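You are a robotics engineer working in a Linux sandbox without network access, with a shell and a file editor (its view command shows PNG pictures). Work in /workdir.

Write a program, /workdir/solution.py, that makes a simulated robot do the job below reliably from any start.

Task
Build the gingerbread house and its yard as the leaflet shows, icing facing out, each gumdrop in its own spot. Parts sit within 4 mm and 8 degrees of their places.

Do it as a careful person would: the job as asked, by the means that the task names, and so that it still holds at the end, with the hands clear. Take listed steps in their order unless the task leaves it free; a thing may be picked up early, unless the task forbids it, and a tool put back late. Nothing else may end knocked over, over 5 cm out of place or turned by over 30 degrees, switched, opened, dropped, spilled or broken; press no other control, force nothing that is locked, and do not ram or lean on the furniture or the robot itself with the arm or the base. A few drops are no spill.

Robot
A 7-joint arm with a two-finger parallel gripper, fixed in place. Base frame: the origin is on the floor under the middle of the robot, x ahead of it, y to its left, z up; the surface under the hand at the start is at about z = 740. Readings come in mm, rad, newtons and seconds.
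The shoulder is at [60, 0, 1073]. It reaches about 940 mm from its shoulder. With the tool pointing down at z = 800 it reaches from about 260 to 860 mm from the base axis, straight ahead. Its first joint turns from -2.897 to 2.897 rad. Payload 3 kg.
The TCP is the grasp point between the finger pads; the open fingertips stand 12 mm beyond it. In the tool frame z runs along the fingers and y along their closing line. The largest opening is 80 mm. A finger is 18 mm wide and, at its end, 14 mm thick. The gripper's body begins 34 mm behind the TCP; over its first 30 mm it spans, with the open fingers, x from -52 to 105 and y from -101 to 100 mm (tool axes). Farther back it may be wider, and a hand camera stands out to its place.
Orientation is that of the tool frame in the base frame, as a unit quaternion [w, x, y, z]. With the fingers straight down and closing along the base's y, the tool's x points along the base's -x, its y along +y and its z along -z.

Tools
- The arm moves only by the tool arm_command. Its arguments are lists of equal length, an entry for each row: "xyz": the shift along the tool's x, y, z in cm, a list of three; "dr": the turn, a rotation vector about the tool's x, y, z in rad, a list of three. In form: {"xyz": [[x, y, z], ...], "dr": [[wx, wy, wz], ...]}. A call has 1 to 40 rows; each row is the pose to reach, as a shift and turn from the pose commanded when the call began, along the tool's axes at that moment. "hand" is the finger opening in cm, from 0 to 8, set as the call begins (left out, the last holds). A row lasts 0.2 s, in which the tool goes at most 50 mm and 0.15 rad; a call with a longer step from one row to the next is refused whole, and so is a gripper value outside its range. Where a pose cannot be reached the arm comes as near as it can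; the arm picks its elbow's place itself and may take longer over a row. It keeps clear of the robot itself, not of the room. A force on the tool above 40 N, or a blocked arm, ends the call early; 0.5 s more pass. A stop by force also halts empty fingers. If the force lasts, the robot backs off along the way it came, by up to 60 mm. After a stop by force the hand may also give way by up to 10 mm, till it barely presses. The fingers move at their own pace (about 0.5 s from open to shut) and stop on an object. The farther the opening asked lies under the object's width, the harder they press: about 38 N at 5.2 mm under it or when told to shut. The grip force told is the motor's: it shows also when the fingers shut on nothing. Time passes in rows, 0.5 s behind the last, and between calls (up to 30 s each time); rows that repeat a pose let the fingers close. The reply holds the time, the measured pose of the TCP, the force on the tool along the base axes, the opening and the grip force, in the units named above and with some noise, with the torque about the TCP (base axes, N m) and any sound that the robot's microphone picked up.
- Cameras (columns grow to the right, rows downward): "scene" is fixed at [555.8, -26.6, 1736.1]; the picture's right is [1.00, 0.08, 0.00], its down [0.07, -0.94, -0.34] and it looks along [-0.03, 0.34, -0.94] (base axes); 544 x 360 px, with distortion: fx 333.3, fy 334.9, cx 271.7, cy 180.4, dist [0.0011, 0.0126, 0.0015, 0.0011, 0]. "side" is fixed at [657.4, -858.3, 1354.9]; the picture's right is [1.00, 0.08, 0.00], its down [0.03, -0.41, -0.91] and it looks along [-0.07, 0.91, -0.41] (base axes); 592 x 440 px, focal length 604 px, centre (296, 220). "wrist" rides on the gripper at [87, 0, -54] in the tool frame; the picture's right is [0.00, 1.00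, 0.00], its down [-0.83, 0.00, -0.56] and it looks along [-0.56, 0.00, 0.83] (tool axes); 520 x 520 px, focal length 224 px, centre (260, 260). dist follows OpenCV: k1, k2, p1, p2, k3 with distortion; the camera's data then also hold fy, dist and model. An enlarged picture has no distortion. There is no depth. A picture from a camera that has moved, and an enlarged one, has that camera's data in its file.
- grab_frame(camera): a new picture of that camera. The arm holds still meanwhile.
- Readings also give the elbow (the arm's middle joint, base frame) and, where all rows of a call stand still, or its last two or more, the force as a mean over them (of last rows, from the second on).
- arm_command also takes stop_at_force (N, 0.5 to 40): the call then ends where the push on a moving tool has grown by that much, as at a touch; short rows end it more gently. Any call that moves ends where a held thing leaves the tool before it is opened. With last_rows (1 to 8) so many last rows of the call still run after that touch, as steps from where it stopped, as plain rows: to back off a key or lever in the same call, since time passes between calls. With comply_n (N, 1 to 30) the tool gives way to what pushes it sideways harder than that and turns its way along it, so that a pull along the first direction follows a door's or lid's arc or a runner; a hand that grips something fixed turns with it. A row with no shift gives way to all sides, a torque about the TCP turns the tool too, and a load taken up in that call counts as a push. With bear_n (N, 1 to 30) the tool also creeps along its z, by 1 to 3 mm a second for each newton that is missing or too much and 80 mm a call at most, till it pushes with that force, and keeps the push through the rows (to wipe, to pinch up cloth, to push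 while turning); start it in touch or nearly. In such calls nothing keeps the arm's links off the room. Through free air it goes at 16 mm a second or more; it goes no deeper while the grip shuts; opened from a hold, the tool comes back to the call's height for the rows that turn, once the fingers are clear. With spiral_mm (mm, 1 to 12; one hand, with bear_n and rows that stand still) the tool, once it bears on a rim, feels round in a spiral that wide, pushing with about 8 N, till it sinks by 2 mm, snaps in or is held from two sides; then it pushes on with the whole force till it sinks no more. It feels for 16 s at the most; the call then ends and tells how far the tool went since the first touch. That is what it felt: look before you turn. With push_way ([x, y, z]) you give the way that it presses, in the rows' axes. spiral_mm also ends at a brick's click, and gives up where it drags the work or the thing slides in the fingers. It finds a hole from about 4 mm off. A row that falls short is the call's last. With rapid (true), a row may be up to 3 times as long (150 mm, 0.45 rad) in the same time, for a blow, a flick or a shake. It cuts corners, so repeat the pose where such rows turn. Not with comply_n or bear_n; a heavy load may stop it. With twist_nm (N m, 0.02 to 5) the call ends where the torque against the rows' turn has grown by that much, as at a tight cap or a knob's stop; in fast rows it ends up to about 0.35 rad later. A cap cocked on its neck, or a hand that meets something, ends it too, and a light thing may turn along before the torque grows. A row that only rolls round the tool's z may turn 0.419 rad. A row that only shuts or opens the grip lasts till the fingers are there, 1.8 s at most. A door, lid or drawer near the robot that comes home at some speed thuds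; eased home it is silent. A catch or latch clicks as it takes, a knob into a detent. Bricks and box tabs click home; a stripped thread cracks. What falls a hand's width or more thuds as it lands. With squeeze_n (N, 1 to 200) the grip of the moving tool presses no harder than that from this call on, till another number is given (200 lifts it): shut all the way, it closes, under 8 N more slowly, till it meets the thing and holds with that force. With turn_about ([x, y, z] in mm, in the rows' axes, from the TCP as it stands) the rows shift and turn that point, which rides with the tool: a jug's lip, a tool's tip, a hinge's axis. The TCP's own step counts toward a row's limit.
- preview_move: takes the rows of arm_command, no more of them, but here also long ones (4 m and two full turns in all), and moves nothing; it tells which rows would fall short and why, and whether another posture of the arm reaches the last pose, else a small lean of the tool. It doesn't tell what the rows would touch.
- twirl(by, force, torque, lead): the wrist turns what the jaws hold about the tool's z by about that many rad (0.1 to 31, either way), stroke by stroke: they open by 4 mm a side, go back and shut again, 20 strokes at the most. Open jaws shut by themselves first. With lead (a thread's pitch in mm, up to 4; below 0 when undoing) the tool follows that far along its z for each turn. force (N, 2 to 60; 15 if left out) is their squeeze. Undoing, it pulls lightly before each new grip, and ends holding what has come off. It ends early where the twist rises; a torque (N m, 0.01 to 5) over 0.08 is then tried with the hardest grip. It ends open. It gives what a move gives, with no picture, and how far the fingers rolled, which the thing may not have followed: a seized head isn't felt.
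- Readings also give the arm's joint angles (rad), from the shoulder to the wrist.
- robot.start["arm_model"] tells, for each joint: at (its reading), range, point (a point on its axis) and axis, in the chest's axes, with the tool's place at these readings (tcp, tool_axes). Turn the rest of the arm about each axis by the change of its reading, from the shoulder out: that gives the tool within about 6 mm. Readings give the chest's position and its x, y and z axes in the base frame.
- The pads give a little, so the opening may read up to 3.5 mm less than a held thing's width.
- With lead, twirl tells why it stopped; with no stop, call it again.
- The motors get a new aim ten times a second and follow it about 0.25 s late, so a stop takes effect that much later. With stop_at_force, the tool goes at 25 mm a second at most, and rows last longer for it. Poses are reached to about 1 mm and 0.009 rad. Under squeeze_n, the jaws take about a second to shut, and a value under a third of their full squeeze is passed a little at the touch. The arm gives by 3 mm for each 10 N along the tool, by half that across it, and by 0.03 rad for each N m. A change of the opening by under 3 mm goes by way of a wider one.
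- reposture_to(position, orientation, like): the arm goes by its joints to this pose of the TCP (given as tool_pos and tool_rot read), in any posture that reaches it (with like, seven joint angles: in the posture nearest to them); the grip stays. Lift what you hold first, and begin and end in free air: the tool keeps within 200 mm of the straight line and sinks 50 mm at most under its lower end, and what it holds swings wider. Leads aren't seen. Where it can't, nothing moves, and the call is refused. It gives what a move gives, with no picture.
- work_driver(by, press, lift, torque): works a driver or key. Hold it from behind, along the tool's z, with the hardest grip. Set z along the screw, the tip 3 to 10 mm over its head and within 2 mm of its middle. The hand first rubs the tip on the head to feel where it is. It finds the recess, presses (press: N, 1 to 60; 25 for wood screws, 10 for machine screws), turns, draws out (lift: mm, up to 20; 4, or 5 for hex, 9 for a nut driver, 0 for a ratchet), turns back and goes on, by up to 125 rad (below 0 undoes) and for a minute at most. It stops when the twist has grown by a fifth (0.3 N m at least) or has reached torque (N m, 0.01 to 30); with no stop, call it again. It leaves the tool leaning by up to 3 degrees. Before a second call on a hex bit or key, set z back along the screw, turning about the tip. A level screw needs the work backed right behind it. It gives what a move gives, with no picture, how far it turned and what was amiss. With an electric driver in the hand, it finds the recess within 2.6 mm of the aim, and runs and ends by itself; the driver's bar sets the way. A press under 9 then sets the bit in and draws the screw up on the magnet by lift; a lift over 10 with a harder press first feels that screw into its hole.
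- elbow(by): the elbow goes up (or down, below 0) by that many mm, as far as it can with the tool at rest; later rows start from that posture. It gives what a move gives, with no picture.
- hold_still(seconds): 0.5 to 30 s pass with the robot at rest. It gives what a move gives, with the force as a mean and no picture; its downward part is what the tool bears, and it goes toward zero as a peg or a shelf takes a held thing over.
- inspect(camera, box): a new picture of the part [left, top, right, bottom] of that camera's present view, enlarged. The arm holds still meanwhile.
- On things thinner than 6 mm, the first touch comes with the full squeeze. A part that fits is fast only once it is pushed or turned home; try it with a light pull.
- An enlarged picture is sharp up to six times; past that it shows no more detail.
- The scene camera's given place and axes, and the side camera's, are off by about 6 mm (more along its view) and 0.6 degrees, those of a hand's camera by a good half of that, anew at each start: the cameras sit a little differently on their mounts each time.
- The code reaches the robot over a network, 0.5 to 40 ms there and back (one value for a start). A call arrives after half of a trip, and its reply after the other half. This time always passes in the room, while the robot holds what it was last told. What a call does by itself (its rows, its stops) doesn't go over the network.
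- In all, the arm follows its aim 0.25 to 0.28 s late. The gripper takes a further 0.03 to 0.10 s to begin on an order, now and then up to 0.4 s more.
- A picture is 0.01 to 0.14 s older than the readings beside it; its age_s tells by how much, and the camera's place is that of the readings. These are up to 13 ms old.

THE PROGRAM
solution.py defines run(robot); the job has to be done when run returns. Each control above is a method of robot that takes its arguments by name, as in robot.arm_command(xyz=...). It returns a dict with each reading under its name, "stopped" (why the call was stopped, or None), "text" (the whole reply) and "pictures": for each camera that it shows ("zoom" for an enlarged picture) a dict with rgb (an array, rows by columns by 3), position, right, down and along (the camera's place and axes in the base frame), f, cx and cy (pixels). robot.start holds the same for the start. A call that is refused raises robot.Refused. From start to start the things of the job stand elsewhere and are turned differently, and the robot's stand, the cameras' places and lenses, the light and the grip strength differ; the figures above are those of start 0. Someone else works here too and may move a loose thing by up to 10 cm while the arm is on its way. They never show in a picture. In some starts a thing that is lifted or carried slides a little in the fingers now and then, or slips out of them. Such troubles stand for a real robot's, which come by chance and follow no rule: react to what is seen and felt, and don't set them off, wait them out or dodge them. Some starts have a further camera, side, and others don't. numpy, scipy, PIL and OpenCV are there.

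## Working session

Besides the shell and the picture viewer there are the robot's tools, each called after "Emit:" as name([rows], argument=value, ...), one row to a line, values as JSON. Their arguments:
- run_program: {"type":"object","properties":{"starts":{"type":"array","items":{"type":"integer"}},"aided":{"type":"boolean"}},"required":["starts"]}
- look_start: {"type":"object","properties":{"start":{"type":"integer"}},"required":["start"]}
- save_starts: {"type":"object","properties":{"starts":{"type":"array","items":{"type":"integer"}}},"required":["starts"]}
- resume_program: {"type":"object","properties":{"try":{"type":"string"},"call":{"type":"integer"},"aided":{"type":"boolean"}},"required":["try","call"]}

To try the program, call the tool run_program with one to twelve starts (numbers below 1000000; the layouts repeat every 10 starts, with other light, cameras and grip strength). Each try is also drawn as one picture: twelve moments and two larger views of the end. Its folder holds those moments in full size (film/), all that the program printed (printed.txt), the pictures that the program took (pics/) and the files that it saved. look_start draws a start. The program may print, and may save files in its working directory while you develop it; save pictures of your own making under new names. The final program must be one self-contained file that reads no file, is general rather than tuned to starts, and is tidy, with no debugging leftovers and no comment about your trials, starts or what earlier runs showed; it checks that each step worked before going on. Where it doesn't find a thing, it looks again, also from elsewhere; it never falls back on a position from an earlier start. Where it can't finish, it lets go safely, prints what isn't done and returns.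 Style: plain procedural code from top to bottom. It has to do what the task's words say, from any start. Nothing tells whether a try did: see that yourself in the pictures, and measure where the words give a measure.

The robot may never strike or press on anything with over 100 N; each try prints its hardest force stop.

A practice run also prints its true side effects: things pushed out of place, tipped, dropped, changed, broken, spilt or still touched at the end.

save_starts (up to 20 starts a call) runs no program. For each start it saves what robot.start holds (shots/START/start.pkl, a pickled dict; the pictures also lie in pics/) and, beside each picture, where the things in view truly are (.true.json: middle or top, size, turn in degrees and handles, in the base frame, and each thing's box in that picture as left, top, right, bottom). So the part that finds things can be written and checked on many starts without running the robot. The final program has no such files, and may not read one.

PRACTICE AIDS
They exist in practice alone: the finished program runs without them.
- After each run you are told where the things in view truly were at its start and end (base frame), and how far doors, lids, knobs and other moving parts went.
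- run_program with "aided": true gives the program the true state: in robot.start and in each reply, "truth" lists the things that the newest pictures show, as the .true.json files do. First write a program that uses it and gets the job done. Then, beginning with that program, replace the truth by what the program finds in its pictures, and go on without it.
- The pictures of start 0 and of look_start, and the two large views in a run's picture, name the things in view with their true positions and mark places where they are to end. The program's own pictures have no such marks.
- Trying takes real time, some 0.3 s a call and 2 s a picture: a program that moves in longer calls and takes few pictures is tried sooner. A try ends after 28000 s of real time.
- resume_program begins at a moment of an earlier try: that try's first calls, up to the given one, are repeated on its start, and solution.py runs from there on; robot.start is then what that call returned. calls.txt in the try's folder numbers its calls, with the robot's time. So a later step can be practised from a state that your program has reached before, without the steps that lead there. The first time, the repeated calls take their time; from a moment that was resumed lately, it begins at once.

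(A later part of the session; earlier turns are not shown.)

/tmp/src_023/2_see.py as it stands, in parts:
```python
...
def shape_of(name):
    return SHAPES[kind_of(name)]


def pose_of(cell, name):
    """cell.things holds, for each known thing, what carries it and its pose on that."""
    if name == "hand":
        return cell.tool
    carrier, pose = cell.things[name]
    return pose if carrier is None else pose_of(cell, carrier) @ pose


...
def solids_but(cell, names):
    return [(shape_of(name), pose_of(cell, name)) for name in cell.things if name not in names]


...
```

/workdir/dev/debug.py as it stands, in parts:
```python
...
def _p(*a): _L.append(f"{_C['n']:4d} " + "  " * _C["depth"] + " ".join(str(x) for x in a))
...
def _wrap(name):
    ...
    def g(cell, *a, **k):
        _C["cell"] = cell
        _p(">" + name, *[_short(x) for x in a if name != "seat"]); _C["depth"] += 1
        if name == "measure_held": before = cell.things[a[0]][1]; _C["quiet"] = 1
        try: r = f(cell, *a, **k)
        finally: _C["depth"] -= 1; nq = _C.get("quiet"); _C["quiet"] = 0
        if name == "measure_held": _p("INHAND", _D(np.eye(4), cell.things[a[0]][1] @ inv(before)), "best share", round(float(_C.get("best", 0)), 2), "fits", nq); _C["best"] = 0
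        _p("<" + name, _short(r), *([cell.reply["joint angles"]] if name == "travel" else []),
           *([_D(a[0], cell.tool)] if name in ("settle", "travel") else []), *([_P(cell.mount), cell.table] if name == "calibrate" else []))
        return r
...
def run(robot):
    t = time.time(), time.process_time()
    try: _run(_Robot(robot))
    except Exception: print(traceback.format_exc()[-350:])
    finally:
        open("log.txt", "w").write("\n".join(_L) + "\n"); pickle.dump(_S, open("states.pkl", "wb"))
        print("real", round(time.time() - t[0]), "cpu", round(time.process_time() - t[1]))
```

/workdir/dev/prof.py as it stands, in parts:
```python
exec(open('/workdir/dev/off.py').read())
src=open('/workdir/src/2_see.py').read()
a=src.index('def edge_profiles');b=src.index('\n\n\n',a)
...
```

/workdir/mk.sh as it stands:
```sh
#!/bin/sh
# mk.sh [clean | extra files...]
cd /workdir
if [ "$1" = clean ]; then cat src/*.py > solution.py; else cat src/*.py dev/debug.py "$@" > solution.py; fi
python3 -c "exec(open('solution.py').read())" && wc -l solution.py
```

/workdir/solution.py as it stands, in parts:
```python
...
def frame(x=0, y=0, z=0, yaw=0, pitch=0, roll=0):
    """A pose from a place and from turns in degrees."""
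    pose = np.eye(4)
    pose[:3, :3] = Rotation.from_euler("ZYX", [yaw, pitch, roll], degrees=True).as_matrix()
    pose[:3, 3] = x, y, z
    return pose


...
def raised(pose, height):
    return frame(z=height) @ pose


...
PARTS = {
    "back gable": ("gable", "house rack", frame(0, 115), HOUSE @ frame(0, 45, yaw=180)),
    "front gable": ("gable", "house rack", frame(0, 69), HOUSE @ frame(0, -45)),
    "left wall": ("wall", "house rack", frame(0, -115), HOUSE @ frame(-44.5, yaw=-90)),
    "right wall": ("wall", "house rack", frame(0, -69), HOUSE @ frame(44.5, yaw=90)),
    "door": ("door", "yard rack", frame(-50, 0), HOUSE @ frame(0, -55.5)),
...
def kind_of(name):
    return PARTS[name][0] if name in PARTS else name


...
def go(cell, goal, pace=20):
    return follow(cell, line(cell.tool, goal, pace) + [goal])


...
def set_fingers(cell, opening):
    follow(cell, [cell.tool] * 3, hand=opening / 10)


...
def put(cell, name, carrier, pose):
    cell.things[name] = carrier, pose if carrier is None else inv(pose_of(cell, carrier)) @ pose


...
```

View /workdir/v/m.png

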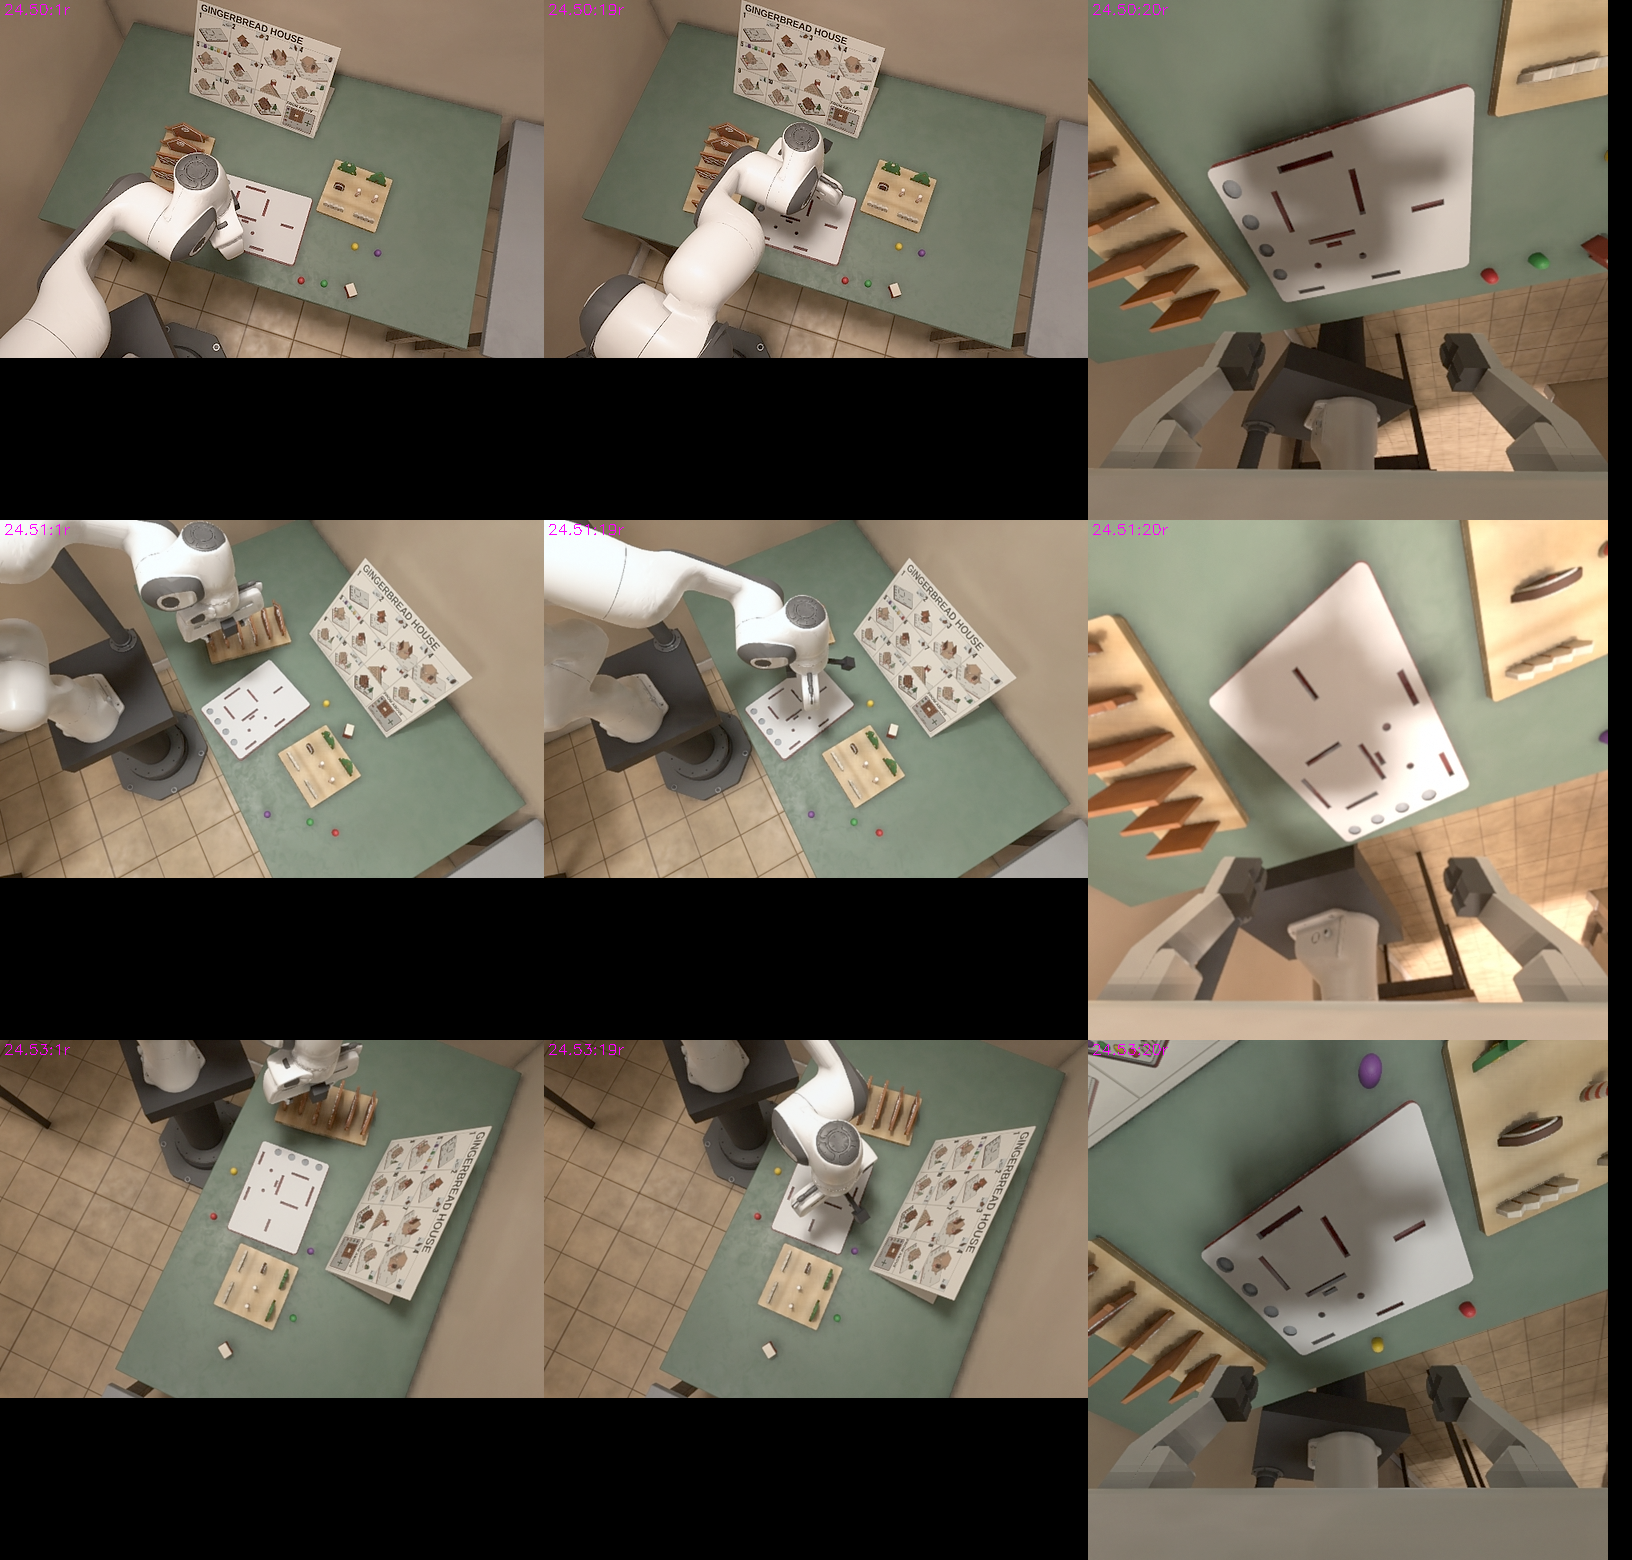

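```bash
cd /workdir && python3 --version && python3 - <<'E'
p='src/2_see.py';s=open(p).read()
old='''    return [(shape_of(name), pose_of(cell, name)) for name in cell.things if name not in names]
'''
assert old in s
s=s.replace(old,'''    """The shape and pose of all things whose place is known, but for some."""
    return [(shape_of(name), pose_of(cell, name)) for name, (carrier, _) in cell.things.items()
            if name not in names and carrier in (None, "hand", *cell.things)]
''')
open(p,'w').write(s)
p='dev/debug.py';s=open(p).read()
s=s.replace('''    t = time.time(), time.process_time()
''','''    t = time.time(), time.process_time()
    cov = set(); fn = run.__code__.co_filename
    def _line(code, n):
        if code.co_filename == fn: cov.add(n)
        return sys.monitoring.DISABLE
    try:
        M = sys.monitoring; M.use_tool_id(1, "c"); M.register_callback(1, M.events.LINE, _line); M.set_events(1, M.events.LINE)
    except Exception as e: print(e)
''').replace('''    finally:
        open("log''','''    finally:
        pickle.dump(cov, open("cov.pkl", "wb"))
        open("log''')
open(p,'w').write(s)
E
python3 lg.py 24.54 477 515 | cut -c1-150; python3 lg.py 24.55 415 461 | grep -v "^[0-9]* \. " | cut -c1-150
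```

```text
Python 3.13.15
477 fit board 18 [-0.16 -0.07 0.05] share 0.68 
477 fit fence 1 [-0. 0.14 0.05 -0.13 0.41 0.07] share 0.7 
477 >pick right fence
478 <choose right fence cost 3.3 grip [0. 0. 17. -90. 0. 180.] board 0.0 True
479 . 29 [602.1 -74.3 833.1] F [0.1 0.4 0.7] w 74.3 {h7.4}
480 fit yard rack 2 [0.09 -0.41 0.19] share 0.79 
481 . 2 [604.0 -72.5 814.7] F [0.0 -0.4 -0.5] w 74.3
482 . 12 [604.5 -73.0 772.5] F [0.2 0.1 0.3] w 74.3 {s5}
483 <settle True [-0.86 -0.12 -0.1 -0.11 -0.04 -0. ] n=1
484 . 3 [604.1 -73.1 773.0] F [-0.1 0.9 1.2] w 59.4 {h0.0} 
485 . 10 [603.6 -73.7 833.4] F [0.4 1.2 -1.1] w 59.4 T[-0.1 0.2 -0.8] 0
485 >place right fence 
486 INHAND [-0.22 0. -0.13 0. -0.1 0. ] best share 0.88 fits 4
487 . 30 [588.1 230.3 816.9] F [-0.6 -0.1 -0.7] w 59.4 T[0.2 -0.3 -0.4] 0
488 INHAND [0.13 0. -0.08 0. 0.03 0. ] best share 0.87 fits 4
489 fit board 18 [0.25 0.02 -0.03] share 0.7 
490 . 7 [591.5 229.0 795.1] F [-0.8 0.0 0.4] w 59.4 {s5} T[-0.7 -0.1 0.3] 0
491 INHAND [-0.05 0. -0.05 0. -1.69 0. ] best share 0.85 fits 37
492 fit board 18 [0.17 0.04 -0.03] share 0.71 
493 . 3 [590.6 229.0 787.5] F [0.1 0.1 -0.2] w 59.4 {s5} T[-0.7 -0.1 -0.1] 2
494 <settle True [0.28 -0.16 0.26 -0.24 0.11 -0.28] n=1
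495 . 5 [590.1 230.2 781.1] F [0.2 0.6 -0.3] w 59.4 {s5} STOP 5 T[0.3 -0.2 -0.7] 2 
496 . 5 [590.0 230.2 780.9] F [-0.6 0.5 0.5] w 59.4 {s9} STOP 5 T[-0.6 -0.7 -0.5] 2 
497 INHAND [0.16 0. 0.04 -0. 1.75 -0. ] best share 0.81 fits 31
498 fit board 18 [-0.24 0.49 0.12] share 0.67 
499 . 3 [590.1 230.3 788.0] F [-0.4 0.1 0.4] w 59.4 T[0.2 0.2 -0.6] 2
500 . 2 [589.9 230.2 787.5] F [-0.1 -0.7 -0.3] w 59.4 {s5} T[0.4 -0.2 -0.1] 0
501 <settle True [0.18 -0.24 0.09 -0.14 -0.06 -0.15] n=1
502 . 5 [590.4 229.6 780.4] F [-1.4 -1.1 0.4] w 59.4 {s5} STOP 5 T[-0.2 0.1 0. ] 0 
503 . 5 [590.2 229.6 775.5] F [-0.1 -0.3 0.3] w 59.4 {s9} T[-0.1 -0.1 -0.1] 0
504 . 6 [590.6 229.8 773.1] F [-0.1 -0.7 0.5] w 59.4 {s7} STOP 5 T[-0.5 0.1 -0.7] 0 
505 . 3 [591.2 230.3 772.9] F [0.5 0.8 -0.7] w 68.4 {h6.8} T[-1.2 0.4 -0.5] 0 
506 . 6 [590.7 230.6 822.0] F [-0.3 -0.4 -0.6] w 68.4
507 fit board 19 [-0.11 -0.68 -0.13] share 0.65 
507 fit fence 1 [0.37 1.57 -0.23 2.6 -0.47 -0.42] share 0.61 
507 >look_over
508 . 36 [469.0 308.0 1031.5] F [0.0 -0.4 0.3] w 40.6 {h4} 
510 . 15 [442.4 215.0 1029.7] F [0.0 -0.9 -0.1] w 40.6 {h4} 
512 . 16 [536.6 186.7 1029.5] F [0.3 -0.8 0.1] w 40.6 {h4} 
514 . 16 [565.8 281.9 1029.8] F [0.2 0.4 0.1] w 40.6 {h4} 
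515 fit board 19 [0.09 0.35 0.13] share 0.68 
515 fit gable 1 [-0. 0.15 -0.02 0.29 -0. -0.15] share 0.72 
515 fit gable 1 [0.26 -0.03 -0.46 0.04 -0.41 -0.29] share 0.67 
515 fit door 1 [0.42 -0.29 0.44 0.68 -0.31 -1.47] share 0.75 
515 fit gumdrop 1 [0.86 0.35 0.18 -0.19 0.6 0. ] share 0.78 
515 fit gumdrop 1 [0.13 -0.07 -0.06 -0.78 0.35 -0.02] share 0.82 
515 fit gumdrop 1 [0.02 -0.23 0.23 0.23 0.39 0.02] share 0.79 
515 fit gumdrop 1 [-0.29 -0.13 -0.42 1.47 -0.13 -0.01] share 0.85 
515 fit roof 1 [0.02 -0.11 0.01 0.47 0.1 0.14] share 0.71 
515 fit roof 1 [0.28 0. 0.04 0.21 0.11 0.01] share 0.74 
515 fit chimney 1 [-0.11 0.47 0.01 -0.43 0.1 -0.11] share 0.75 
515 fit forked tree 1 [0.28 0.02 0.32 0.04 0.08 -0.39] share 0.74 
515 fit pointed tree 1 [-0.54 0.41 0.69 0.14 0.18 0.13] share 0.75 
515 fit stick 1 [-0.42 -0.48 -0.55 -0.1 -0.33 0.05] share 0.73 
515 fit stick 1 [-0.19 -0.21 -0.63 -0. 0.17 -0.01] share 0.7 
515 fit fence 1 [-0.29 -0.12 0.58 -0.35 0.6 -0.47] share 0.69 
515 fit fence 1 [0.02 -0.65 0.39 -0.92 0.06 0.53] share 0.68 
515 <look_over None
415 fit board 15 [-0.08 0.09 0.14] share 0.76 
417 <settle True [0.23 0.16 0.14 -0.24 -0.4 0.2 ] n=1
422 fit board 16 [-0.09 -1.17 -0.4 ] share 0.75 
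422 fit stick 1 [-0. -0. -0.] share 0.0 
424 fit board 16 [0.08 0.04 0.02] share 0.76 
424 fit stick 1 [0.35 0.4 -0.53 0.09 -0.06 0.01] share 0.74 
424 >pick right stick
427 <choose right stick cost 8.5 grip [0. 0. 38. 30. -10. 180.] board 60.0 True
429 fit yard rack 4 [-0.42 0.15 -0. ] share 0.74 
431 <settle True [0.14 -0.14 0.09 -0.24 0.26 -0.15] n=0
433 >place right stick 
434 INHAND [0.16 0. 0.08 -0. 0.03 0. ] best share 0.94 fits 4
438 fit board 16 [0.44 0.45 -0.15] share 0.66 
441 fit board 16 [-0.28 0.2 -0.07] share 0.72 
445 <settle True [-0.03 -0.59 0.15 -0.15 -0.18 -0.28] n=3
448 fit board 16 [-0.06 -0.1 0.03] share 0.69 
454 <settle True [-0.23 0.23 -0.09 0.22 0. 0.35] n=4
459 fit board 17 [0.25 -0.24 0.19] share 0.65 
459 fit stick 1 [-0. -0. 0.] share 0.0 
461 fit board 17 [-0.38 -0.09 0.05] share 0.68 
461 fit stick 1 [-0.46 0.64 -0.41 0.13 -0.06 0. ] share 0.82 
461 >pick left fence
```

```bash
cd /workdir && cat > dev/x7.py <<'E'

_pick0, _install0, _dropped = pick, install, set()
def _rng(cell):
    if not hasattr(cell, "rng"): cell.rng = np.random.default_rng(int(cell.table * 1e4))
    return cell.rng
def _shift(cell, stand):
    r = _rng(cell); put(cell, stand, None, pose_of(cell, stand) @ frame(*r.normal(0, 20, 2), yaw=r.normal(0, 6))); _p("SHIFT", stand)
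def pick(cell, name):
    r = _rng(cell)
    if _C["n"] > 1300: raise KeyboardInterrupt
    if name not in _dropped and PARTS[name][1] and r.random() < .06: _shift(cell, PARTS[name][1])
    plan = _pick0(cell, name)
    if name not in _dropped:
        if r.random() < {"gumdrop": .1, "wall": .4, "gable": .12, "roof": .15}.get(kind_of(name), .25):
            k = 20 if PARTS[name][1] is None else 3
            go(cell, raised(cell.tool, r.uniform(-25, 0)) @ frame(y=r.normal() * 2, roll=r.normal() * 2, pitch=r.normal() * k))
            set_fingers(cell, plan.width + 10); go(cell, raised(cell.tool, 30)); set_fingers(cell, 0); _p("DROP", name); print("DROP", _C["n"], name)
        elif r.random() < .06: _shift(cell, "board")
    _dropped.add(name)
    return plan
E
sed -i 's/    except Exception: print(traceback/    except BaseException: print(traceback/' dev/debug.py; ./mk.sh dev/x7.py; cp solution.py /tmp/sol_025.py
```

```text
1673 solution.py
```

Emit:
run_program(starts=[50,51,53,60,61,62,63,66,67,68,69,74], aided=true)

```text
start 50: the program ran to its end; ended at 876 s after 512 calls; force stops 0; side effects: none; picture: runs/025_start50/film.png
truly, at the start (base frame, mm): snow board middle [526.0, 258.0, 748.0], turned -45.0 degrees; side wall cookie middle [306.0, 403.0, 778.0], turned -42.0 degrees; gable cookie middle [429.0, 540.0, 803.0], turned -42.0 degrees; roof cookie middle [367.0, 471.0, 786.0], turned -42.0 degrees; fence cookie middle [731.0, 181.0, 766.0], turned -50.0 degrees; peppermint stick middle [809.0, 181.0, 776.0], turned -50.0 degrees; side wall cookie middle [337.0, 437.0, 778.0], turned -42.0 degrees; gable cookie middle [460.0, 574.0, 803.0], turned -42.0 degrees; roof cookie middle [398.0, 506.0, 786.0], turned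 -42.0 degrees; fence cookie middle [788.0, 112.0, 766.0], turned -50.0 degrees; peppermint stick middle [841.0, 143.0, 776.0], turned -50.0 degrees; door cookie middle [774.0, 224.0, 773.0], turned -50.0 degrees; forked tree cookie middle [823.0, 258.0, 783.0], turned -50.0 degrees; pointed tree cookie middle [881.0, 189.0, 790.0], turned -50.0 degrees; candy chimney middle [651.0, -42.0, 760.0], turned 79.0 degrees; red gumdrop middle [550.0, 46.0, 751.0], turned 13.0 degrees
truly, at the end (base frame, mm): snow board middle [526.0, 258.0, 748.0], turned -45.0 degrees; side wall cookie middle [475.0, 607.0, 759.0], turned 88.0 degrees; gable cookie middle [498.0, 273.0, 803.0], turned -45.0 degrees; roof cookie middle [375.0, 474.0, 786.0], turned -22.0 degrees; fence cookie middle [731.0, 181.0, 766.0], turned -50.0 degrees; peppermint stick middle [809.0, 181.0, 776.0], turned -50.0 degrees; side wall cookie middle [358.0, 431.0, 778.0], turned -21.0 degrees; gable cookie middle [561.0, 336.0, 803.0], turned 135.0 degrees; roof cookie middle [392.0, 517.0, 786.0], turned -22.0 degrees; fence cookie middle [788.0, 112.0, 766.0], turned -50.0 degrees; peppermint stick middle [841.0, 143.0, 776.0], turned -50.0 degrees; door cookie middle [774.0, 224.0, 773.0], turned -50.0 degrees; forked tree cookie middle [823.0, 258.0, 783.0], turned -50.0 degrees; pointed tree cookie middle [881.0, 189.0, 790.0], turned -50.0 degrees; candy chimney middle [651.0, -42.0, 760.0], turned 79.0 degrees; red gumdrop middle [550.0, 46.0, 751.0], turned 13.0 degrees
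DROP 99 left wall
Stopped: the left wall does not go in.  Not in place: left wall, right wall, door, purple gumdrop, green gumdrop, yellow gumdrop, red gumdrop, left roof, right roof, chimney, forked tree, pointed tree, left stick, right stick, left fence, right fence.
real 1107 cpu 218

start 51: the program ran to its end; ended at 935 s after 539 calls; force stops 0; side effects: none; picture: runs/025_start51/film.png
truly, at the start (base frame, mm): snow board middle [258.0, 452.0, 748.0], turned 101.0 degrees; side wall cookie middle [-13.0, 429.0, 778.0], turned -11.0 degrees; gable cookie middle [23.0, 609.0, 803.0], turned -11.0 degrees; roof cookie middle [5.0, 519.0, 786.0], turned -11.0 degrees; fence cookie middle [459.0, 470.0, 766.0], turned 3.0 degrees; peppermint stick middle [506.0, 532.0, 776.0], turned 3.0 degrees; side wall cookie middle [-4.0, 474.0, 778.0], turned -11.0 degrees; gable cookie middle [32.0, 654.0, 803.0], turned -11.0 degrees; roof cookie middle [14.0, 564.0, 786.0], turned -11.0 degrees; fence cookie middle [549.0, 475.0, 766.0], turned 3.0 degrees; peppermint stick middle [556.0, 535.0, 776.0], turned 3.0 degrees; door cookie middle [451.0, 529.0, 773.0], turned 3.0 degrees; forked tree cookie middle [453.0, 589.0, 783.0], turned 3.0 degrees; pointed tree cookie middle [543.0, 594.0, 790.0], turned 3.0 degrees; candy chimney middle [457.0, 658.0, 760.0], turned -47.0 degrees; red gumdrop middle [679.0, 479.0, 751.0], turned -51.0 degrees
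truly, at the end (base frame, mm): snow board middle [258.0, 452.0, 748.0], turned 101.0 degrees; side wall cookie middle [237.0, 372.0, 778.0], turned 11.0 degrees; gable cookie middle [273.0, 424.0, 803.0], turned 101.0 degrees; roof cookie middle [222.0, 447.0, 833.0], turned -169.0 degrees; fence cookie middle [358.0, 385.0, 766.0], turned 101.0 degrees; peppermint stick middle [315.0, 401.0, 776.0], turned -95.0 degrees; side wall cookie middle [220.0, 460.0, 778.0], turned -169.0 degrees; gable cookie middle [184.0, 408.0, 803.0], turned -79.0 degrees; roof cookie middle [235.0, 385.0, 833.0], turned 11.0 degrees; fence cookie middle [337.0, 493.0, 766.0], turned 101.0 degrees; peppermint stick middle [304.0, 462.0, 776.0], turned 71.0 degrees; door cookie middle [283.0, 427.0, 773.0], turned 101.0 degrees; forked tree cookie middle [241.0, 538.0, 783.0], turned 101.0 degrees; pointed tree cookie middle [242.0, 538.0, 800.0], turned -169.0 degrees; candy chimney middle [228.0, 416.0, 877.0], turned 101.0 degrees; red gumdrop middle [328.0, 345.0, 761.0], turned 80.0 degrees
DROP 364 pointed tree
DROP 408 left stick
DROP 480 left fence
The house and its yard are built.
real 1017 cpu 117

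start 53: the program ran to its end; ended at 1412 s after 571 calls; force stops 0; side effects: none; picture: runs/025_start53/film.png
truly, at the start (base frame, mm): snow board middle [535.0, 148.0, 748.0], turned -42.0 degrees; side wall cookie middle [274.0, 279.0, 778.0], turned -38.0 degrees; gable cookie middle [387.0, 424.0, 803.0], turned -38.0 degrees; roof cookie middle [330.0, 351.0, 786.0], turned -38.0 degrees; fence cookie middle [668.0, -9.0, 766.0], turned -44.0 degrees; peppermint stick middle [746.0, -2.0, 776.0], turned -44.0 degrees; side wall cookie middle [302.0, 315.0, 778.0], turned -38.0 degrees; gable cookie middle [415.0, 460.0, 803.0], turned -38.0 degrees; roof cookie middle [359.0, 388.0, 786.0], turned -38.0 degrees; fence cookie middle [732.0, -72.0, 766.0], turned -44.0 degrees; peppermint stick middle [781.0, -37.0, 776.0], turned -44.0 degrees; door cookie middle [707.0, 37.0, 773.0], turned -44.0 degrees; forked tree cookie middle [752.0, 76.0, 783.0], turned -44.0 degrees; pointed tree cookie middle [816.0, 13.0, 790.0], turned -44.0 degrees; candy chimney middle [865.0, -129.0, 760.0], turned -169.0 degrees; red gumdrop middle [522.0, -42.0, 751.0], turned -143.0 degrees
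truly, at the end (base frame, mm): snow board middle [535.0, 148.0, 748.0], turned -42.0 degrees; side wall cookie middle [504.0, 224.0, 778.0], turned -132.0 degrees; gable cookie middle [507.0, 160.0, 803.0], turned -42.0 degrees; roof cookie middle [560.0, 172.0, 833.0], turned 48.0 degrees; fence cookie middle [669.0, -9.0, 766.0], turned -45.0 degrees; peppermint stick middle [747.0, -2.0, 776.0], turned -45.0 degrees; side wall cookie middle [570.0, 164.0, 778.0], turned 48.0 degrees; gable cookie middle [567.0, 227.0, 803.0], turned 138.0 degrees; roof cookie middle [514.0, 216.0, 833.0], turned -132.0 degrees; fence cookie middle [733.0, -72.0, 766.0], turned -45.0 degrees; peppermint stick middle [783.0, -37.0, 776.0], turned -45.0 degrees; door cookie middle [499.0, 153.0, 773.0], turned -42.0 degrees; forked tree cookie middle [600.0, 89.0, 783.0], turned -42.0 degrees; pointed tree cookie middle [811.0, 41.0, 759.0], turned -5.0 degrees; candy chimney middle [537.0, 194.0, 877.0], turned -42.0 degrees; red gumdrop middle [416.0, 191.0, 761.0], turned -96.0 degrees
DROP 376 chimney
DROP 445 pointed tree
Stopped: the pointed tree does not go in.  Not in place: pointed tree, left stick, right stick, left fence, right fence.
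real 2606 cpu 1384

start 60: the program ran to its end; ended at 908 s after 543 calls; force stops 0; side effects: none; picture: runs/025_start60/film.png
truly, at the start (base frame, mm): snow board middle [526.0, 258.0, 748.0], turned -45.0 degrees; side wall cookie middle [306.0, 403.0, 778.0], turned -42.0 degrees; gable cookie middle [429.0, 540.0, 803.0], turned -42.0 degrees; roof cookie middle [367.0, 471.0, 786.0], turned -42.0 degrees; fence cookie middle [731.0, 181.0, 766.0], turned -50.0 degrees; peppermint stick middle [809.0, 181.0, 776.0], turned -50.0 degrees; side wall cookie middle [337.0, 437.0, 778.0], turned -42.0 degrees; gable cookie middle [460.0, 574.0, 803.0], turned -42.0 degrees; roof cookie middle [398.0, 506.0, 786.0], turned -42.0 degrees; fence cookie middle [788.0, 112.0, 766.0], turned -50.0 degrees; peppermint stick middle [841.0, 143.0, 776.0], turned -50.0 degrees; door cookie middle [774.0, 224.0, 773.0], turned -50.0 degrees; forked tree cookie middle [823.0, 258.0, 783.0], turned -50.0 degrees; pointed tree cookie middle [881.0, 189.0, 790.0], turned -50.0 degrees; candy chimney middle [651.0, -42.0, 760.0], turned 79.0 degrees; red gumdrop middle [550.0, 46.0, 751.0], turned 13.0 degrees
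truly, at the end (base frame, mm): snow board middle [526.0, 258.0, 748.0], turned -45.0 degrees; side wall cookie middle [498.0, 335.0, 778.0], turned -135.0 degrees; gable cookie middle [498.0, 272.0, 803.0], turned -45.0 degrees; roof cookie middle [553.0, 282.0, 833.0], turned 45.0 degrees; fence cookie middle [406.0, 258.0, 766.0], turned -45.0 degrees; peppermint stick middle [450.0, 268.0, 776.0], turned -15.0 degrees; side wall cookie middle [561.0, 272.0, 778.0], turned 45.0 degrees; gable cookie middle [562.0, 336.0, 803.0], turned 135.0 degrees; roof cookie middle [508.0, 327.0, 833.0], turned -135.0 degrees; fence cookie middle [483.0, 180.0, 766.0], turned -45.0 degrees; peppermint stick middle [494.0, 224.0, 776.0], turned 149.0 degrees; door cookie middle [491.0, 265.0, 773.0], turned -45.0 degrees; forked tree cookie middle [588.0, 196.0, 783.0], turned -45.0 degrees; pointed tree cookie middle [589.0, 196.0, 800.0], turned 45.0 degrees; candy chimney middle [530.0, 304.0, 877.0], turned 135.0 degrees; red gumdrop middle [409.0, 309.0, 761.0], turned 57.0 degrees
DROP 121 right wall
DROP 204 purple gumdrop
DROP 457 right stick
The house and its yard are built.
real 992 cpu 118

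start 61: the program ran to its end; ended at 1208 s after 737 calls; force stops 0; side effects: none; picture: runs/025_start61/film.png
truly, at the start (base frame, mm): snow board middle [258.0, 452.0, 748.0], turned 101.0 degrees; side wall cookie middle [-13.0, 429.0, 778.0], turned -11.0 degrees; gable cookie middle [23.0, 609.0, 803.0], turned -11.0 degrees; roof cookie middle [5.0, 519.0, 786.0], turned -11.0 degrees; fence cookie middle [459.0, 470.0, 766.0], turned 3.0 degrees; peppermint stick middle [506.0, 532.0, 776.0], turned 3.0 degrees; side wall cookie middle [-4.0, 474.0, 778.0], turned -11.0 degrees; gable cookie middle [32.0, 654.0, 803.0], turned -11.0 degrees; roof cookie middle [14.0, 564.0, 786.0], turned -11.0 degrees; fence cookie middle [549.0, 475.0, 766.0], turned 3.0 degrees; peppermint stick middle [556.0, 535.0, 776.0], turned 3.0 degrees; door cookie middle [451.0, 529.0, 773.0], turned 3.0 degrees; forked tree cookie middle [453.0, 589.0, 783.0], turned 3.0 degrees; pointed tree cookie middle [543.0, 594.0, 790.0], turned 3.0 degrees; candy chimney middle [457.0, 658.0, 760.0], turned -47.0 degrees; red gumdrop middle [679.0, 479.0, 751.0], turned -51.0 degrees
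truly, at the end (base frame, mm): snow board middle [258.0, 452.0, 748.0], turned 101.0 degrees; side wall cookie middle [238.0, 373.0, 778.0], turned 11.0 degrees; gable cookie middle [273.0, 425.0, 803.0], turned 101.0 degrees; roof cookie middle [223.0, 448.0, 833.0], turned -169.0 degrees; fence cookie middle [359.0, 385.0, 766.0], turned 101.0 degrees; peppermint stick middle [316.0, 401.0, 776.0], turned 41.0 degrees; side wall cookie middle [221.0, 460.0, 778.0], turned -169.0 degrees; gable cookie middle [185.0, 408.0, 803.0], turned -79.0 degrees; roof cookie middle [235.0, 385.0, 833.0], turned 11.0 degrees; fence cookie middle [338.0, 492.0, 766.0], turned 101.0 degrees; peppermint stick middle [304.0, 461.0, 776.0], turned -64.0 degrees; door cookie middle [284.0, 427.0, 773.0], turned 100.0 degrees; forked tree cookie middle [241.0, 539.0, 783.0], turned 101.0 degrees; pointed tree cookie middle [241.0, 539.0, 800.0], turned -169.0 degrees; candy chimney middle [229.0, 416.0, 877.0], turned -79.0 degrees; red gumdrop middle [327.0, 345.0, 761.0], turned 64.0 degrees
DROP 84 front gable
DROP 342 red gumdrop
DROP 439 chimney
DROP 588 right stick
The house and its yard are built.
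real 1417 cpu 315

start 62: the program ran to its end; ended at 563 s after 253 calls; force stops 0; side effects: none; picture: runs/025_start62/film.png
truly, at the start (base frame, mm): snow board middle [589.0, 262.0, 748.0], turned -115.0 degrees; side wall cookie middle [375.0, 403.0, 778.0], turned -43.0 degrees; gable cookie middle [502.0, 537.0, 803.0], turned -43.0 degrees; roof cookie middle [438.0, 470.0, 786.0], turned -43.0 degrees; fence cookie middle [765.0, 100.0, 766.0], turned -34.0 degrees; peppermint stick middle [840.0, 122.0, 776.0], turned -34.0 degrees; side wall cookie middle [407.0, 437.0, 778.0], turned -43.0 degrees; gable cookie middle [533.0, 570.0, 803.0], turned -43.0 degrees; roof cookie middle [470.0, 503.0, 786.0], turned -43.0 degrees; fence cookie middle [840.0, 50.0, 766.0], turned -34.0 degrees; peppermint stick middle [881.0, 94.0, 776.0], turned -34.0 degrees; door cookie middle [794.0, 153.0, 773.0], turned -34.0 degrees; forked tree cookie middle [831.0, 200.0, 783.0], turned -34.0 degrees; pointed tree cookie middle [906.0, 150.0, 790.0], turned -34.0 degrees; candy chimney middle [657.0, -55.0, 760.0], turned 157.0 degrees; red gumdrop middle [647.0, 28.0, 751.0], turned 79.0 degrees
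truly, at the end (base frame, mm): snow board middle [589.0, 262.0, 748.0], turned -115.0 degrees; side wall cookie middle [653.0, 315.0, 778.0], turned 155.0 degrees; gable cookie middle [592.0, 293.0, 803.0], turned -115.0 degrees; roof cookie middle [439.0, 471.0, 786.0], turned -43.0 degrees; fence cookie middle [765.0, 100.0, 766.0], turned -34.0 degrees; peppermint stick middle [840.0, 122.0, 776.0], turned -34.0 degrees; side wall cookie middle [387.0, 399.0, 759.0], turned 42.0 degrees; gable cookie middle [674.0, 255.0, 803.0], turned 64.0 degrees; roof cookie middle [471.0, 504.0, 786.0], turned -43.0 degrees; fence cookie middle [840.0, 50.0, 766.0], turned -34.0 degrees; peppermint stick middle [881.0, 94.0, 776.0], turned -34.0 degrees; door cookie middle [794.0, 153.0, 773.0], turned -34.0 degrees; forked tree cookie middle [831.0, 200.0, 783.0], turned -34.0 degrees; pointed tree cookie middle [906.0, 150.0, 790.0], turned -34.0 degrees; candy chimney middle [657.0, -55.0, 760.0], turned 157.0 degrees; red gumdrop middle [647.0, 28.0, 751.0], turned 79.0 degrees
DROP 48 back gable
DROP 93 front gable
DROP 198 right wall
Stopped: the hand has no room to set the right wall down.  Not in place: right wall, door, purple gumdrop, green gumdrop, yellow gumdrop, red gumdrop, left roof, right roof, chimney, forked tree, pointed tree, left stick, right stick, left fence, right fence.
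real 1006 cpu 280

start 63: the program ran to its end; ended at 943 s after 557 calls; force stops 0; side effects: none; picture: runs/025_start63/film.png
truly, at the start (base frame, mm): snow board middle [535.0, 147.0, 748.0], turned -42.0 degrees; side wall cookie middle [274.0, 279.0, 778.0], turned -38.0 degrees; gable cookie middle [387.0, 424.0, 803.0], turned -38.0 degrees; roof cookie middle [330.0, 351.0, 786.0], turned -38.0 degrees; fence cookie middle [668.0, -9.0, 766.0], turned -44.0 degrees; peppermint stick middle [746.0, -2.0, 776.0], turned -44.0 degrees; side wall cookie middle [302.0, 315.0, 778.0], turned -38.0 degrees; gable cookie middle [415.0, 460.0, 803.0], turned -38.0 degrees; roof cookie middle [359.0, 387.0, 786.0], turned -38.0 degrees; fence cookie middle [732.0, -72.0, 766.0], turned -44.0 degrees; peppermint stick middle [781.0, -37.0, 776.0], turned -44.0 degrees; door cookie middle [707.0, 37.0, 773.0], turned -44.0 degrees; forked tree cookie middle [752.0, 76.0, 783.0], turned -44.0 degrees; pointed tree cookie middle [816.0, 13.0, 790.0], turned -44.0 degrees; candy chimney middle [865.0, -129.0, 760.0], turned -169.0 degrees; red gumdrop middle [522.0, -42.0, 751.0], turned -143.0 degrees
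truly, at the end (base frame, mm): snow board middle [535.0, 148.0, 748.0], turned -42.0 degrees; side wall cookie middle [504.0, 223.0, 778.0], turned -132.0 degrees; gable cookie middle [506.0, 160.0, 803.0], turned -43.0 degrees; roof cookie middle [561.0, 173.0, 833.0], turned 47.0 degrees; fence cookie middle [415.0, 141.0, 766.0], turned -42.0 degrees; peppermint stick middle [459.0, 153.0, 776.0], turned 18.0 degrees; side wall cookie middle [570.0, 164.0, 778.0], turned 47.0 degrees; gable cookie middle [568.0, 227.0, 803.0], turned 138.0 degrees; roof cookie middle [514.0, 215.0, 833.0], turned -133.0 degrees; fence cookie middle [496.0, 67.0, 766.0], turned 138.0 degrees; peppermint stick middle [504.0, 112.0, 776.0], turned 17.0 degrees; door cookie middle [500.0, 153.0, 773.0], turned -42.0 degrees; forked tree cookie middle [600.0, 88.0, 783.0], turned -43.0 degrees; pointed tree cookie middle [600.0, 88.0, 800.0], turned 47.0 degrees; candy chimney middle [538.0, 195.0, 877.0], turned -43.0 degrees; red gumdrop middle [415.0, 192.0, 761.0], turned -99.0 degrees
DROP 119 right wall
DROP 512 right fence
The house and its yard are built.
real 981 cpu 107

start 66: the program ran to its end; ended at 507 s after 322 calls; force stops 0; side effects: none; picture: runs/025_start66/film.png
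truly, at the start (base frame, mm): snow board middle [487.0, 212.0, 748.0], turned -136.0 degrees; side wall cookie middle [295.0, 354.0, 778.0], turned -52.0 degrees; gable cookie middle [440.0, 468.0, 803.0], turned -52.0 degrees; roof cookie middle [368.0, 411.0, 786.0], turned -52.0 degrees; fence cookie middle [620.0, 22.0, 766.0], turned -75.0 degrees; peppermint stick middle [691.0, -11.0, 776.0], turned -75.0 degrees; side wall cookie middle [331.0, 383.0, 778.0], turned -52.0 degrees; gable cookie middle [476.0, 496.0, 803.0], turned -52.0 degrees; roof cookie middle [404.0, 439.0, 786.0], turned -52.0 degrees; fence cookie middle [643.0, -65.0, 766.0], turned -75.0 degrees; peppermint stick middle [704.0, -59.0, 776.0], turned -75.0 degrees; door cookie middle [677.0, 42.0, 773.0], turned -75.0 degrees; forked tree cookie middle [736.0, 53.0, 783.0], turned -75.0 degrees; pointed tree cookie middle [759.0, -34.0, 790.0], turned -75.0 degrees; candy chimney middle [481.0, 15.0, 760.0], turned -149.0 degrees; red gumdrop middle [888.0, 5.0, 751.0], turned 40.0 degrees
truly, at the end (base frame, mm): snow board middle [487.0, 212.0, 748.0], turned -136.0 degrees; side wall cookie middle [565.0, 238.0, 778.0], turned 134.0 degrees; gable cookie middle [501.0, 240.0, 803.0], turned -136.0 degrees; roof cookie middle [510.0, 186.0, 833.0], turned -46.0 degrees; fence cookie middle [620.0, 22.0, 766.0], turned -75.0 degrees; peppermint stick middle [691.0, -11.0, 776.0], turned -75.0 degrees; side wall cookie middle [501.0, 177.0, 778.0], turned -46.0 degrees; gable cookie middle [564.0, 175.0, 803.0], turned 44.0 degrees; roof cookie middle [367.0, 409.0, 759.0], turned -52.0 degrees; fence cookie middle [643.0, -65.0, 766.0], turned -75.0 degrees; peppermint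 stick middle [704.0, -59.0, 776.0], turned -75.0 degrees; door cookie middle [494.0, 248.0, 773.0], turned -136.0 degrees; forked tree cookie middle [736.0, 53.0, 783.0], turned -75.0 degrees; pointed tree cookie middle [759.0, -34.0, 790.0], turned -75.0 degrees; candy chimney middle [481.0, 15.0, 760.0], turned -149.0 degrees; red gumdrop middle [538.0, 328.0, 761.0], turned -6.0 degrees
DROP 312 left roof
Stopped: the left roof could not be picked up.  Not in place: left roof, chimney, forked tree, pointed tree, left stick, right stick, left fence, right fence.
real 522 cpu 53

start 67: the program ran to its end; ended at 621 s after 349 calls; force stops 0; side effects: none; picture: runs/025_start67/film.png
truly, at the start (base frame, mm): snow board middle [243.0, 562.0, 748.0], turned 2.0 degrees; side wall cookie middle [-24.0, 403.0, 778.0], turned -5.0 degrees; gable cookie middle [-8.0, 587.0, 803.0], turned -5.0 degrees; roof cookie middle [-16.0, 495.0, 786.0], turned -5.0 degrees; fence cookie middle [499.0, 501.0, 766.0], turned 7.0 degrees; peppermint stick middle [541.0, 567.0, 776.0], turned 7.0 degrees; side wall cookie middle [-20.0, 449.0, 778.0], turned -5.0 degrees; gable cookie middle [-4.0, 633.0, 803.0], turned -5.0 degrees; roof cookie middle [-12.0, 541.0, 786.0], turned -5.0 degrees; fence cookie middle [588.0, 512.0, 766.0], turned 7.0 degrees; peppermint stick middle [590.0, 573.0, 776.0], turned 7.0 degrees; door cookie middle [486.0, 560.0, 773.0], turned 7.0 degrees; forked tree cookie middle [484.0, 620.0, 783.0], turned 7.0 degrees; pointed tree cookie middle [573.0, 631.0, 790.0], turned 7.0 degrees; candy chimney middle [323.0, 394.0, 760.0], turned 89.0 degrees; red gumdrop middle [568.0, 431.0, 751.0], turned -87.0 degrees
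truly, at the end (base frame, mm): snow board middle [243.0, 562.0, 748.0], turned 2.0 degrees; side wall cookie middle [168.0, 594.0, 778.0], turned -88.0 degrees; gable cookie middle [214.0, 550.0, 803.0], turned 2.0 degrees; roof cookie middle [-16.0, 492.0, 787.0], turned -5.0 degrees; fence cookie middle [499.0, 501.0, 766.0], turned 7.0 degrees; peppermint stick middle [541.0, 566.0, 776.0], turned 7.0 degrees; side wall cookie middle [257.0, 598.0, 778.0], turned 92.0 degrees; gable cookie middle [211.0, 641.0, 803.0], turned -177.0 degrees; roof cookie middle [-14.0, 519.0, 789.0], turned -5.0 degrees; fence cookie middle [588.0, 512.0, 766.0], turned 7.0 degrees; peppermint stick middle [590.0, 573.0, 776.0], turned 7.0 degrees; door cookie middle [214.0, 540.0, 773.0], turned 2.0 degrees; forked tree cookie middle [484.0, 620.0, 783.0], turned 7.0 degrees; pointed tree cookie middle [573.0, 631.0, 790.0], turned 7.0 degrees; candy chimney middle [323.0, 394.0, 760.0], turned 89.0 degrees; red gumdrop middle [127.0, 510.0, 761.0], turned -111.0 degrees
DROP 193 purple gumdrop
DROP 283 red gumdrop
Stopped: the left roof could not be picked up.  Not in place: left roof, right roof, chimney, forked tree, pointed tree, left stick, right stick, left fence, right fence.
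real 671 cpu 88

start 68: the program ran to its end; ended at 680 s after 378 calls; force stops 0; side effects: none; picture: runs/025_start68/film.png
truly, at the start (base frame, mm): snow board middle [357.0, 573.0, 748.0], turned 93.0 degrees; side wall cookie middle [134.0, 334.0, 778.0], turned 3.0 degrees; gable cookie middle [125.0, 518.0, 803.0], turned 3.0 degrees; roof cookie middle [130.0, 426.0, 786.0], turned 3.0 degrees; fence cookie middle [544.0, 375.0, 766.0], turned -2.0 degrees; peppermint stick middle [596.0, 433.0, 776.0], turned -2.0 degrees; side wall cookie middle [132.0, 380.0, 778.0], turned 3.0 degrees; gable cookie middle [123.0, 564.0, 803.0], turned 3.0 degrees; roof cookie middle [127.0, 472.0, 786.0], turned 3.0 degrees; fence cookie middle [634.0, 372.0, 766.0], turned -2.0 degrees; peppermint stick middle [646.0, 431.0, 776.0], turned -2.0 degrees; door cookie middle [541.0, 435.0, 773.0], turned -2.0 degrees; forked tree cookie middle [549.0, 495.0, 783.0], turned -2.0 degrees; pointed tree cookie middle [639.0, 491.0, 790.0], turned -2.0 degrees; candy chimney middle [727.0, 392.0, 760.0], turned 27.0 degrees; red gumdrop middle [559.0, 578.0, 751.0], turned -12.0 degrees
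truly, at the end (base frame, mm): snow board middle [357.0, 573.0, 748.0], turned 93.0 degrees; side wall cookie middle [326.0, 497.0, 778.0], turned 3.0 degrees; gable cookie middle [369.0, 543.0, 803.0], turned 93.0 degrees; roof cookie middle [101.0, 425.0, 786.0], turned 3.0 degrees; fence cookie middle [544.0, 375.0, 766.0], turned -2.0 degrees; peppermint stick middle [596.0, 433.0, 776.0], turned -2.0 degrees; side wall cookie middle [321.0, 586.0, 778.0], turned -178.0 degrees; gable cookie middle [279.0, 539.0, 803.0], turned -87.0 degrees; roof cookie middle [97.0, 513.0, 759.0], turned 5.0 degrees; fence cookie middle [634.0, 372.0, 766.0], turned -2.0 degrees; peppermint stick middle [646.0, 431.0, 776.0], turned -2.0 degrees; door cookie middle [379.0, 544.0, 773.0], turned 93.0 degrees; forked tree cookie middle [549.0, 495.0, 783.0], turned -2.0 degrees; pointed tree cookie middle [639.0, 492.0, 790.0], turned -2.0 degrees; candy chimney middle [727.0, 392.0, 760.0], turned 27.0 degrees; red gumdrop middle [411.0, 457.0, 761.0], turned -159.0 degrees
DROP 93 left wall
DROP 148 right wall
DROP 192 door
DROP 282 green gumdrop
DROP 368 left roof
Stopped: the left roof could not be picked up.  Not in place: left roof, right roof, chimney, forked tree, pointed tree, left stick, right stick, left fence, right fence.
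real 749 cpu 120

start 69: the program ran to its end; ended at 594 s after 266 calls; force stops 0; side effects: none; picture: runs/025_start69/film.png
truly, at the start (base frame, mm): snow board middle [528.0, 238.0, 748.0], turned 146.0 degrees; side wall cookie middle [301.0, 389.0, 778.0], turned -45.0 degrees; gable cookie middle [432.0, 518.0, 803.0], turned -45.0 degrees; roof cookie middle [367.0, 454.0, 786.0], turned -45.0 degrees; fence cookie middle [764.0, 62.0, 766.0], turned -21.0 degrees; peppermint stick middle [833.0, 100.0, 776.0], turned -21.0 degrees; side wall cookie middle [334.0, 421.0, 778.0], turned -45.0 degrees; gable cookie middle [465.0, 551.0, 803.0], turned -45.0 degrees; roof cookie middle [399.0, 486.0, 786.0], turned -45.0 degrees; fence cookie middle [848.0, 30.0, 766.0], turned -21.0 degrees; peppermint stick middle [879.0, 82.0, 776.0], turned -21.0 degrees; door cookie middle [781.0, 120.0, 773.0], turned -21.0 degrees; forked tree cookie middle [808.0, 174.0, 783.0], turned -21.0 degrees; pointed tree cookie middle [892.0, 142.0, 790.0], turned -21.0 degrees; candy chimney middle [647.0, -58.0, 760.0], turned 39.0 degrees; red gumdrop middle [610.0, 13.0, 751.0], turned 51.0 degrees
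truly, at the end (base frame, mm): snow board middle [528.0, 238.0, 748.0], turned 146.0 degrees; side wall cookie middle [571.0, 168.0, 778.0], turned 56.0 degrees; gable cookie middle [559.0, 230.0, 803.0], turned 147.0 degrees; roof cookie middle [365.0, 454.0, 786.0], turned -45.0 degrees; fence cookie middle [764.0, 62.0, 766.0], turned -21.0 degrees; peppermint stick middle [833.0, 100.0, 776.0], turned -21.0 degrees; side wall cookie middle [363.0, 429.0, 797.0], turned 80.0 degrees; gable cookie middle [509.0, 155.0, 803.0], turned -34.0 degrees; roof cookie middle [399.0, 486.0, 786.0], turned -45.0 degrees; fence cookie middle [848.0, 30.0, 766.0], turned -21.0 degrees; peppermint stick middle [879.0, 82.0, 776.0], turned -21.0 degrees; door cookie middle [781.0, 120.0, 773.0], turned -21.0 degrees; forked tree cookie middle [808.0, 174.0, 783.0], turned -21.0 degrees; pointed tree cookie middle [892.0, 142.0, 790.0], turned -21.0 degrees; candy chimney middle [647.0, -58.0, 760.0], turned 39.0 degrees; red gumdrop middle [610.0, 13.0, 751.0], turned 51.0 degrees
DROP 128 right wall
Stopped: the hand has no room to set the right wall down.  Not in place: right wall, door, purple gumdrop, green gumdrop, yellow gumdrop, red gumdrop, left roof, right roof, chimney, forked tree, pointed tree, left stick, right stick, left fence, right fence.
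real 1276 cpu 389

start 74: the program ran to its end; ended at 999 s after 618 calls; force stops 0; side effects: none; picture: runs/025_start74/film.png
truly, at the start (base frame, mm): snow board middle [503.0, 248.0, 748.0], turned 61.0 degrees; side wall cookie middle [182.0, 315.0, 778.0], turned -47.0 degrees; gable cookie middle [317.0, 441.0, 803.0], turned -47.0 degrees; roof cookie middle [249.0, 378.0, 786.0], turned -47.0 degrees; fence cookie middle [549.0, -1.0, 766.0], turned -54.0 degrees; peppermint stick middle [627.0, -5.0, 776.0], turned -54.0 degrees; side wall cookie middle [216.0, 346.0, 778.0], turned -47.0 degrees; gable cookie middle [350.0, 472.0, 803.0], turned -47.0 degrees; roof cookie middle [283.0, 409.0, 786.0], turned -47.0 degrees; fence cookie middle [602.0, -73.0, 766.0], turned -54.0 degrees; peppermint stick middle [656.0, -46.0, 776.0], turned -54.0 degrees; door cookie middle [594.0, 39.0, 773.0], turned -54.0 degrees; forked tree cookie middle [645.0, 70.0, 783.0], turned -54.0 degrees; pointed tree cookie middle [699.0, -2.0, 790.0], turned -54.0 degrees; candy chimney middle [515.0, -103.0, 760.0], turned 130.0 degrees; red gumdrop middle [796.0, -215.0, 751.0], turned 31.0 degrees
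truly, at the end (base frame, mm): snow board middle [503.0, 248.0, 748.0], turned 61.0 degrees; side wall cookie middle [437.0, 199.0, 778.0], turned -29.0 degrees; gable cookie middle [497.0, 217.0, 803.0], turned 61.0 degrees; roof cookie middle [473.0, 266.0, 833.0], turned 151.0 degrees; fence cookie middle [538.0, 132.0, 766.0], turned 61.0 degrees; peppermint stick middle [516.0, 172.0, 776.0], turned -28.0 degrees; side wall cookie middle [479.0, 277.0, 778.0], turned 151.0 degrees; gable cookie middle [419.0, 260.0, 803.0], turned -118.0 degrees; roof cookie middle [444.0, 210.0, 833.0], turned -29.0 degrees; fence cookie middle [591.0, 229.0, 766.0], turned 61.0 degrees; peppermint stick middle [545.0, 226.0, 776.0], turned -29.0 degrees; door cookie middle [507.0, 212.0, 773.0], turned 61.0 degrees; forked tree cookie middle [546.0, 325.0, 783.0], turned 61.0 degrees; pointed tree cookie middle [545.0, 325.0, 800.0], turned -29.0 degrees; candy chimney middle [459.0, 238.0, 877.0], turned -119.0 degrees; red gumdrop middle [489.0, 121.0, 761.0], turned 152.0 degrees
DROP 160 door
DROP 430 pointed tree
DROP 535 left fence
The house and its yard are built.
real 1086 cpu 120
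```

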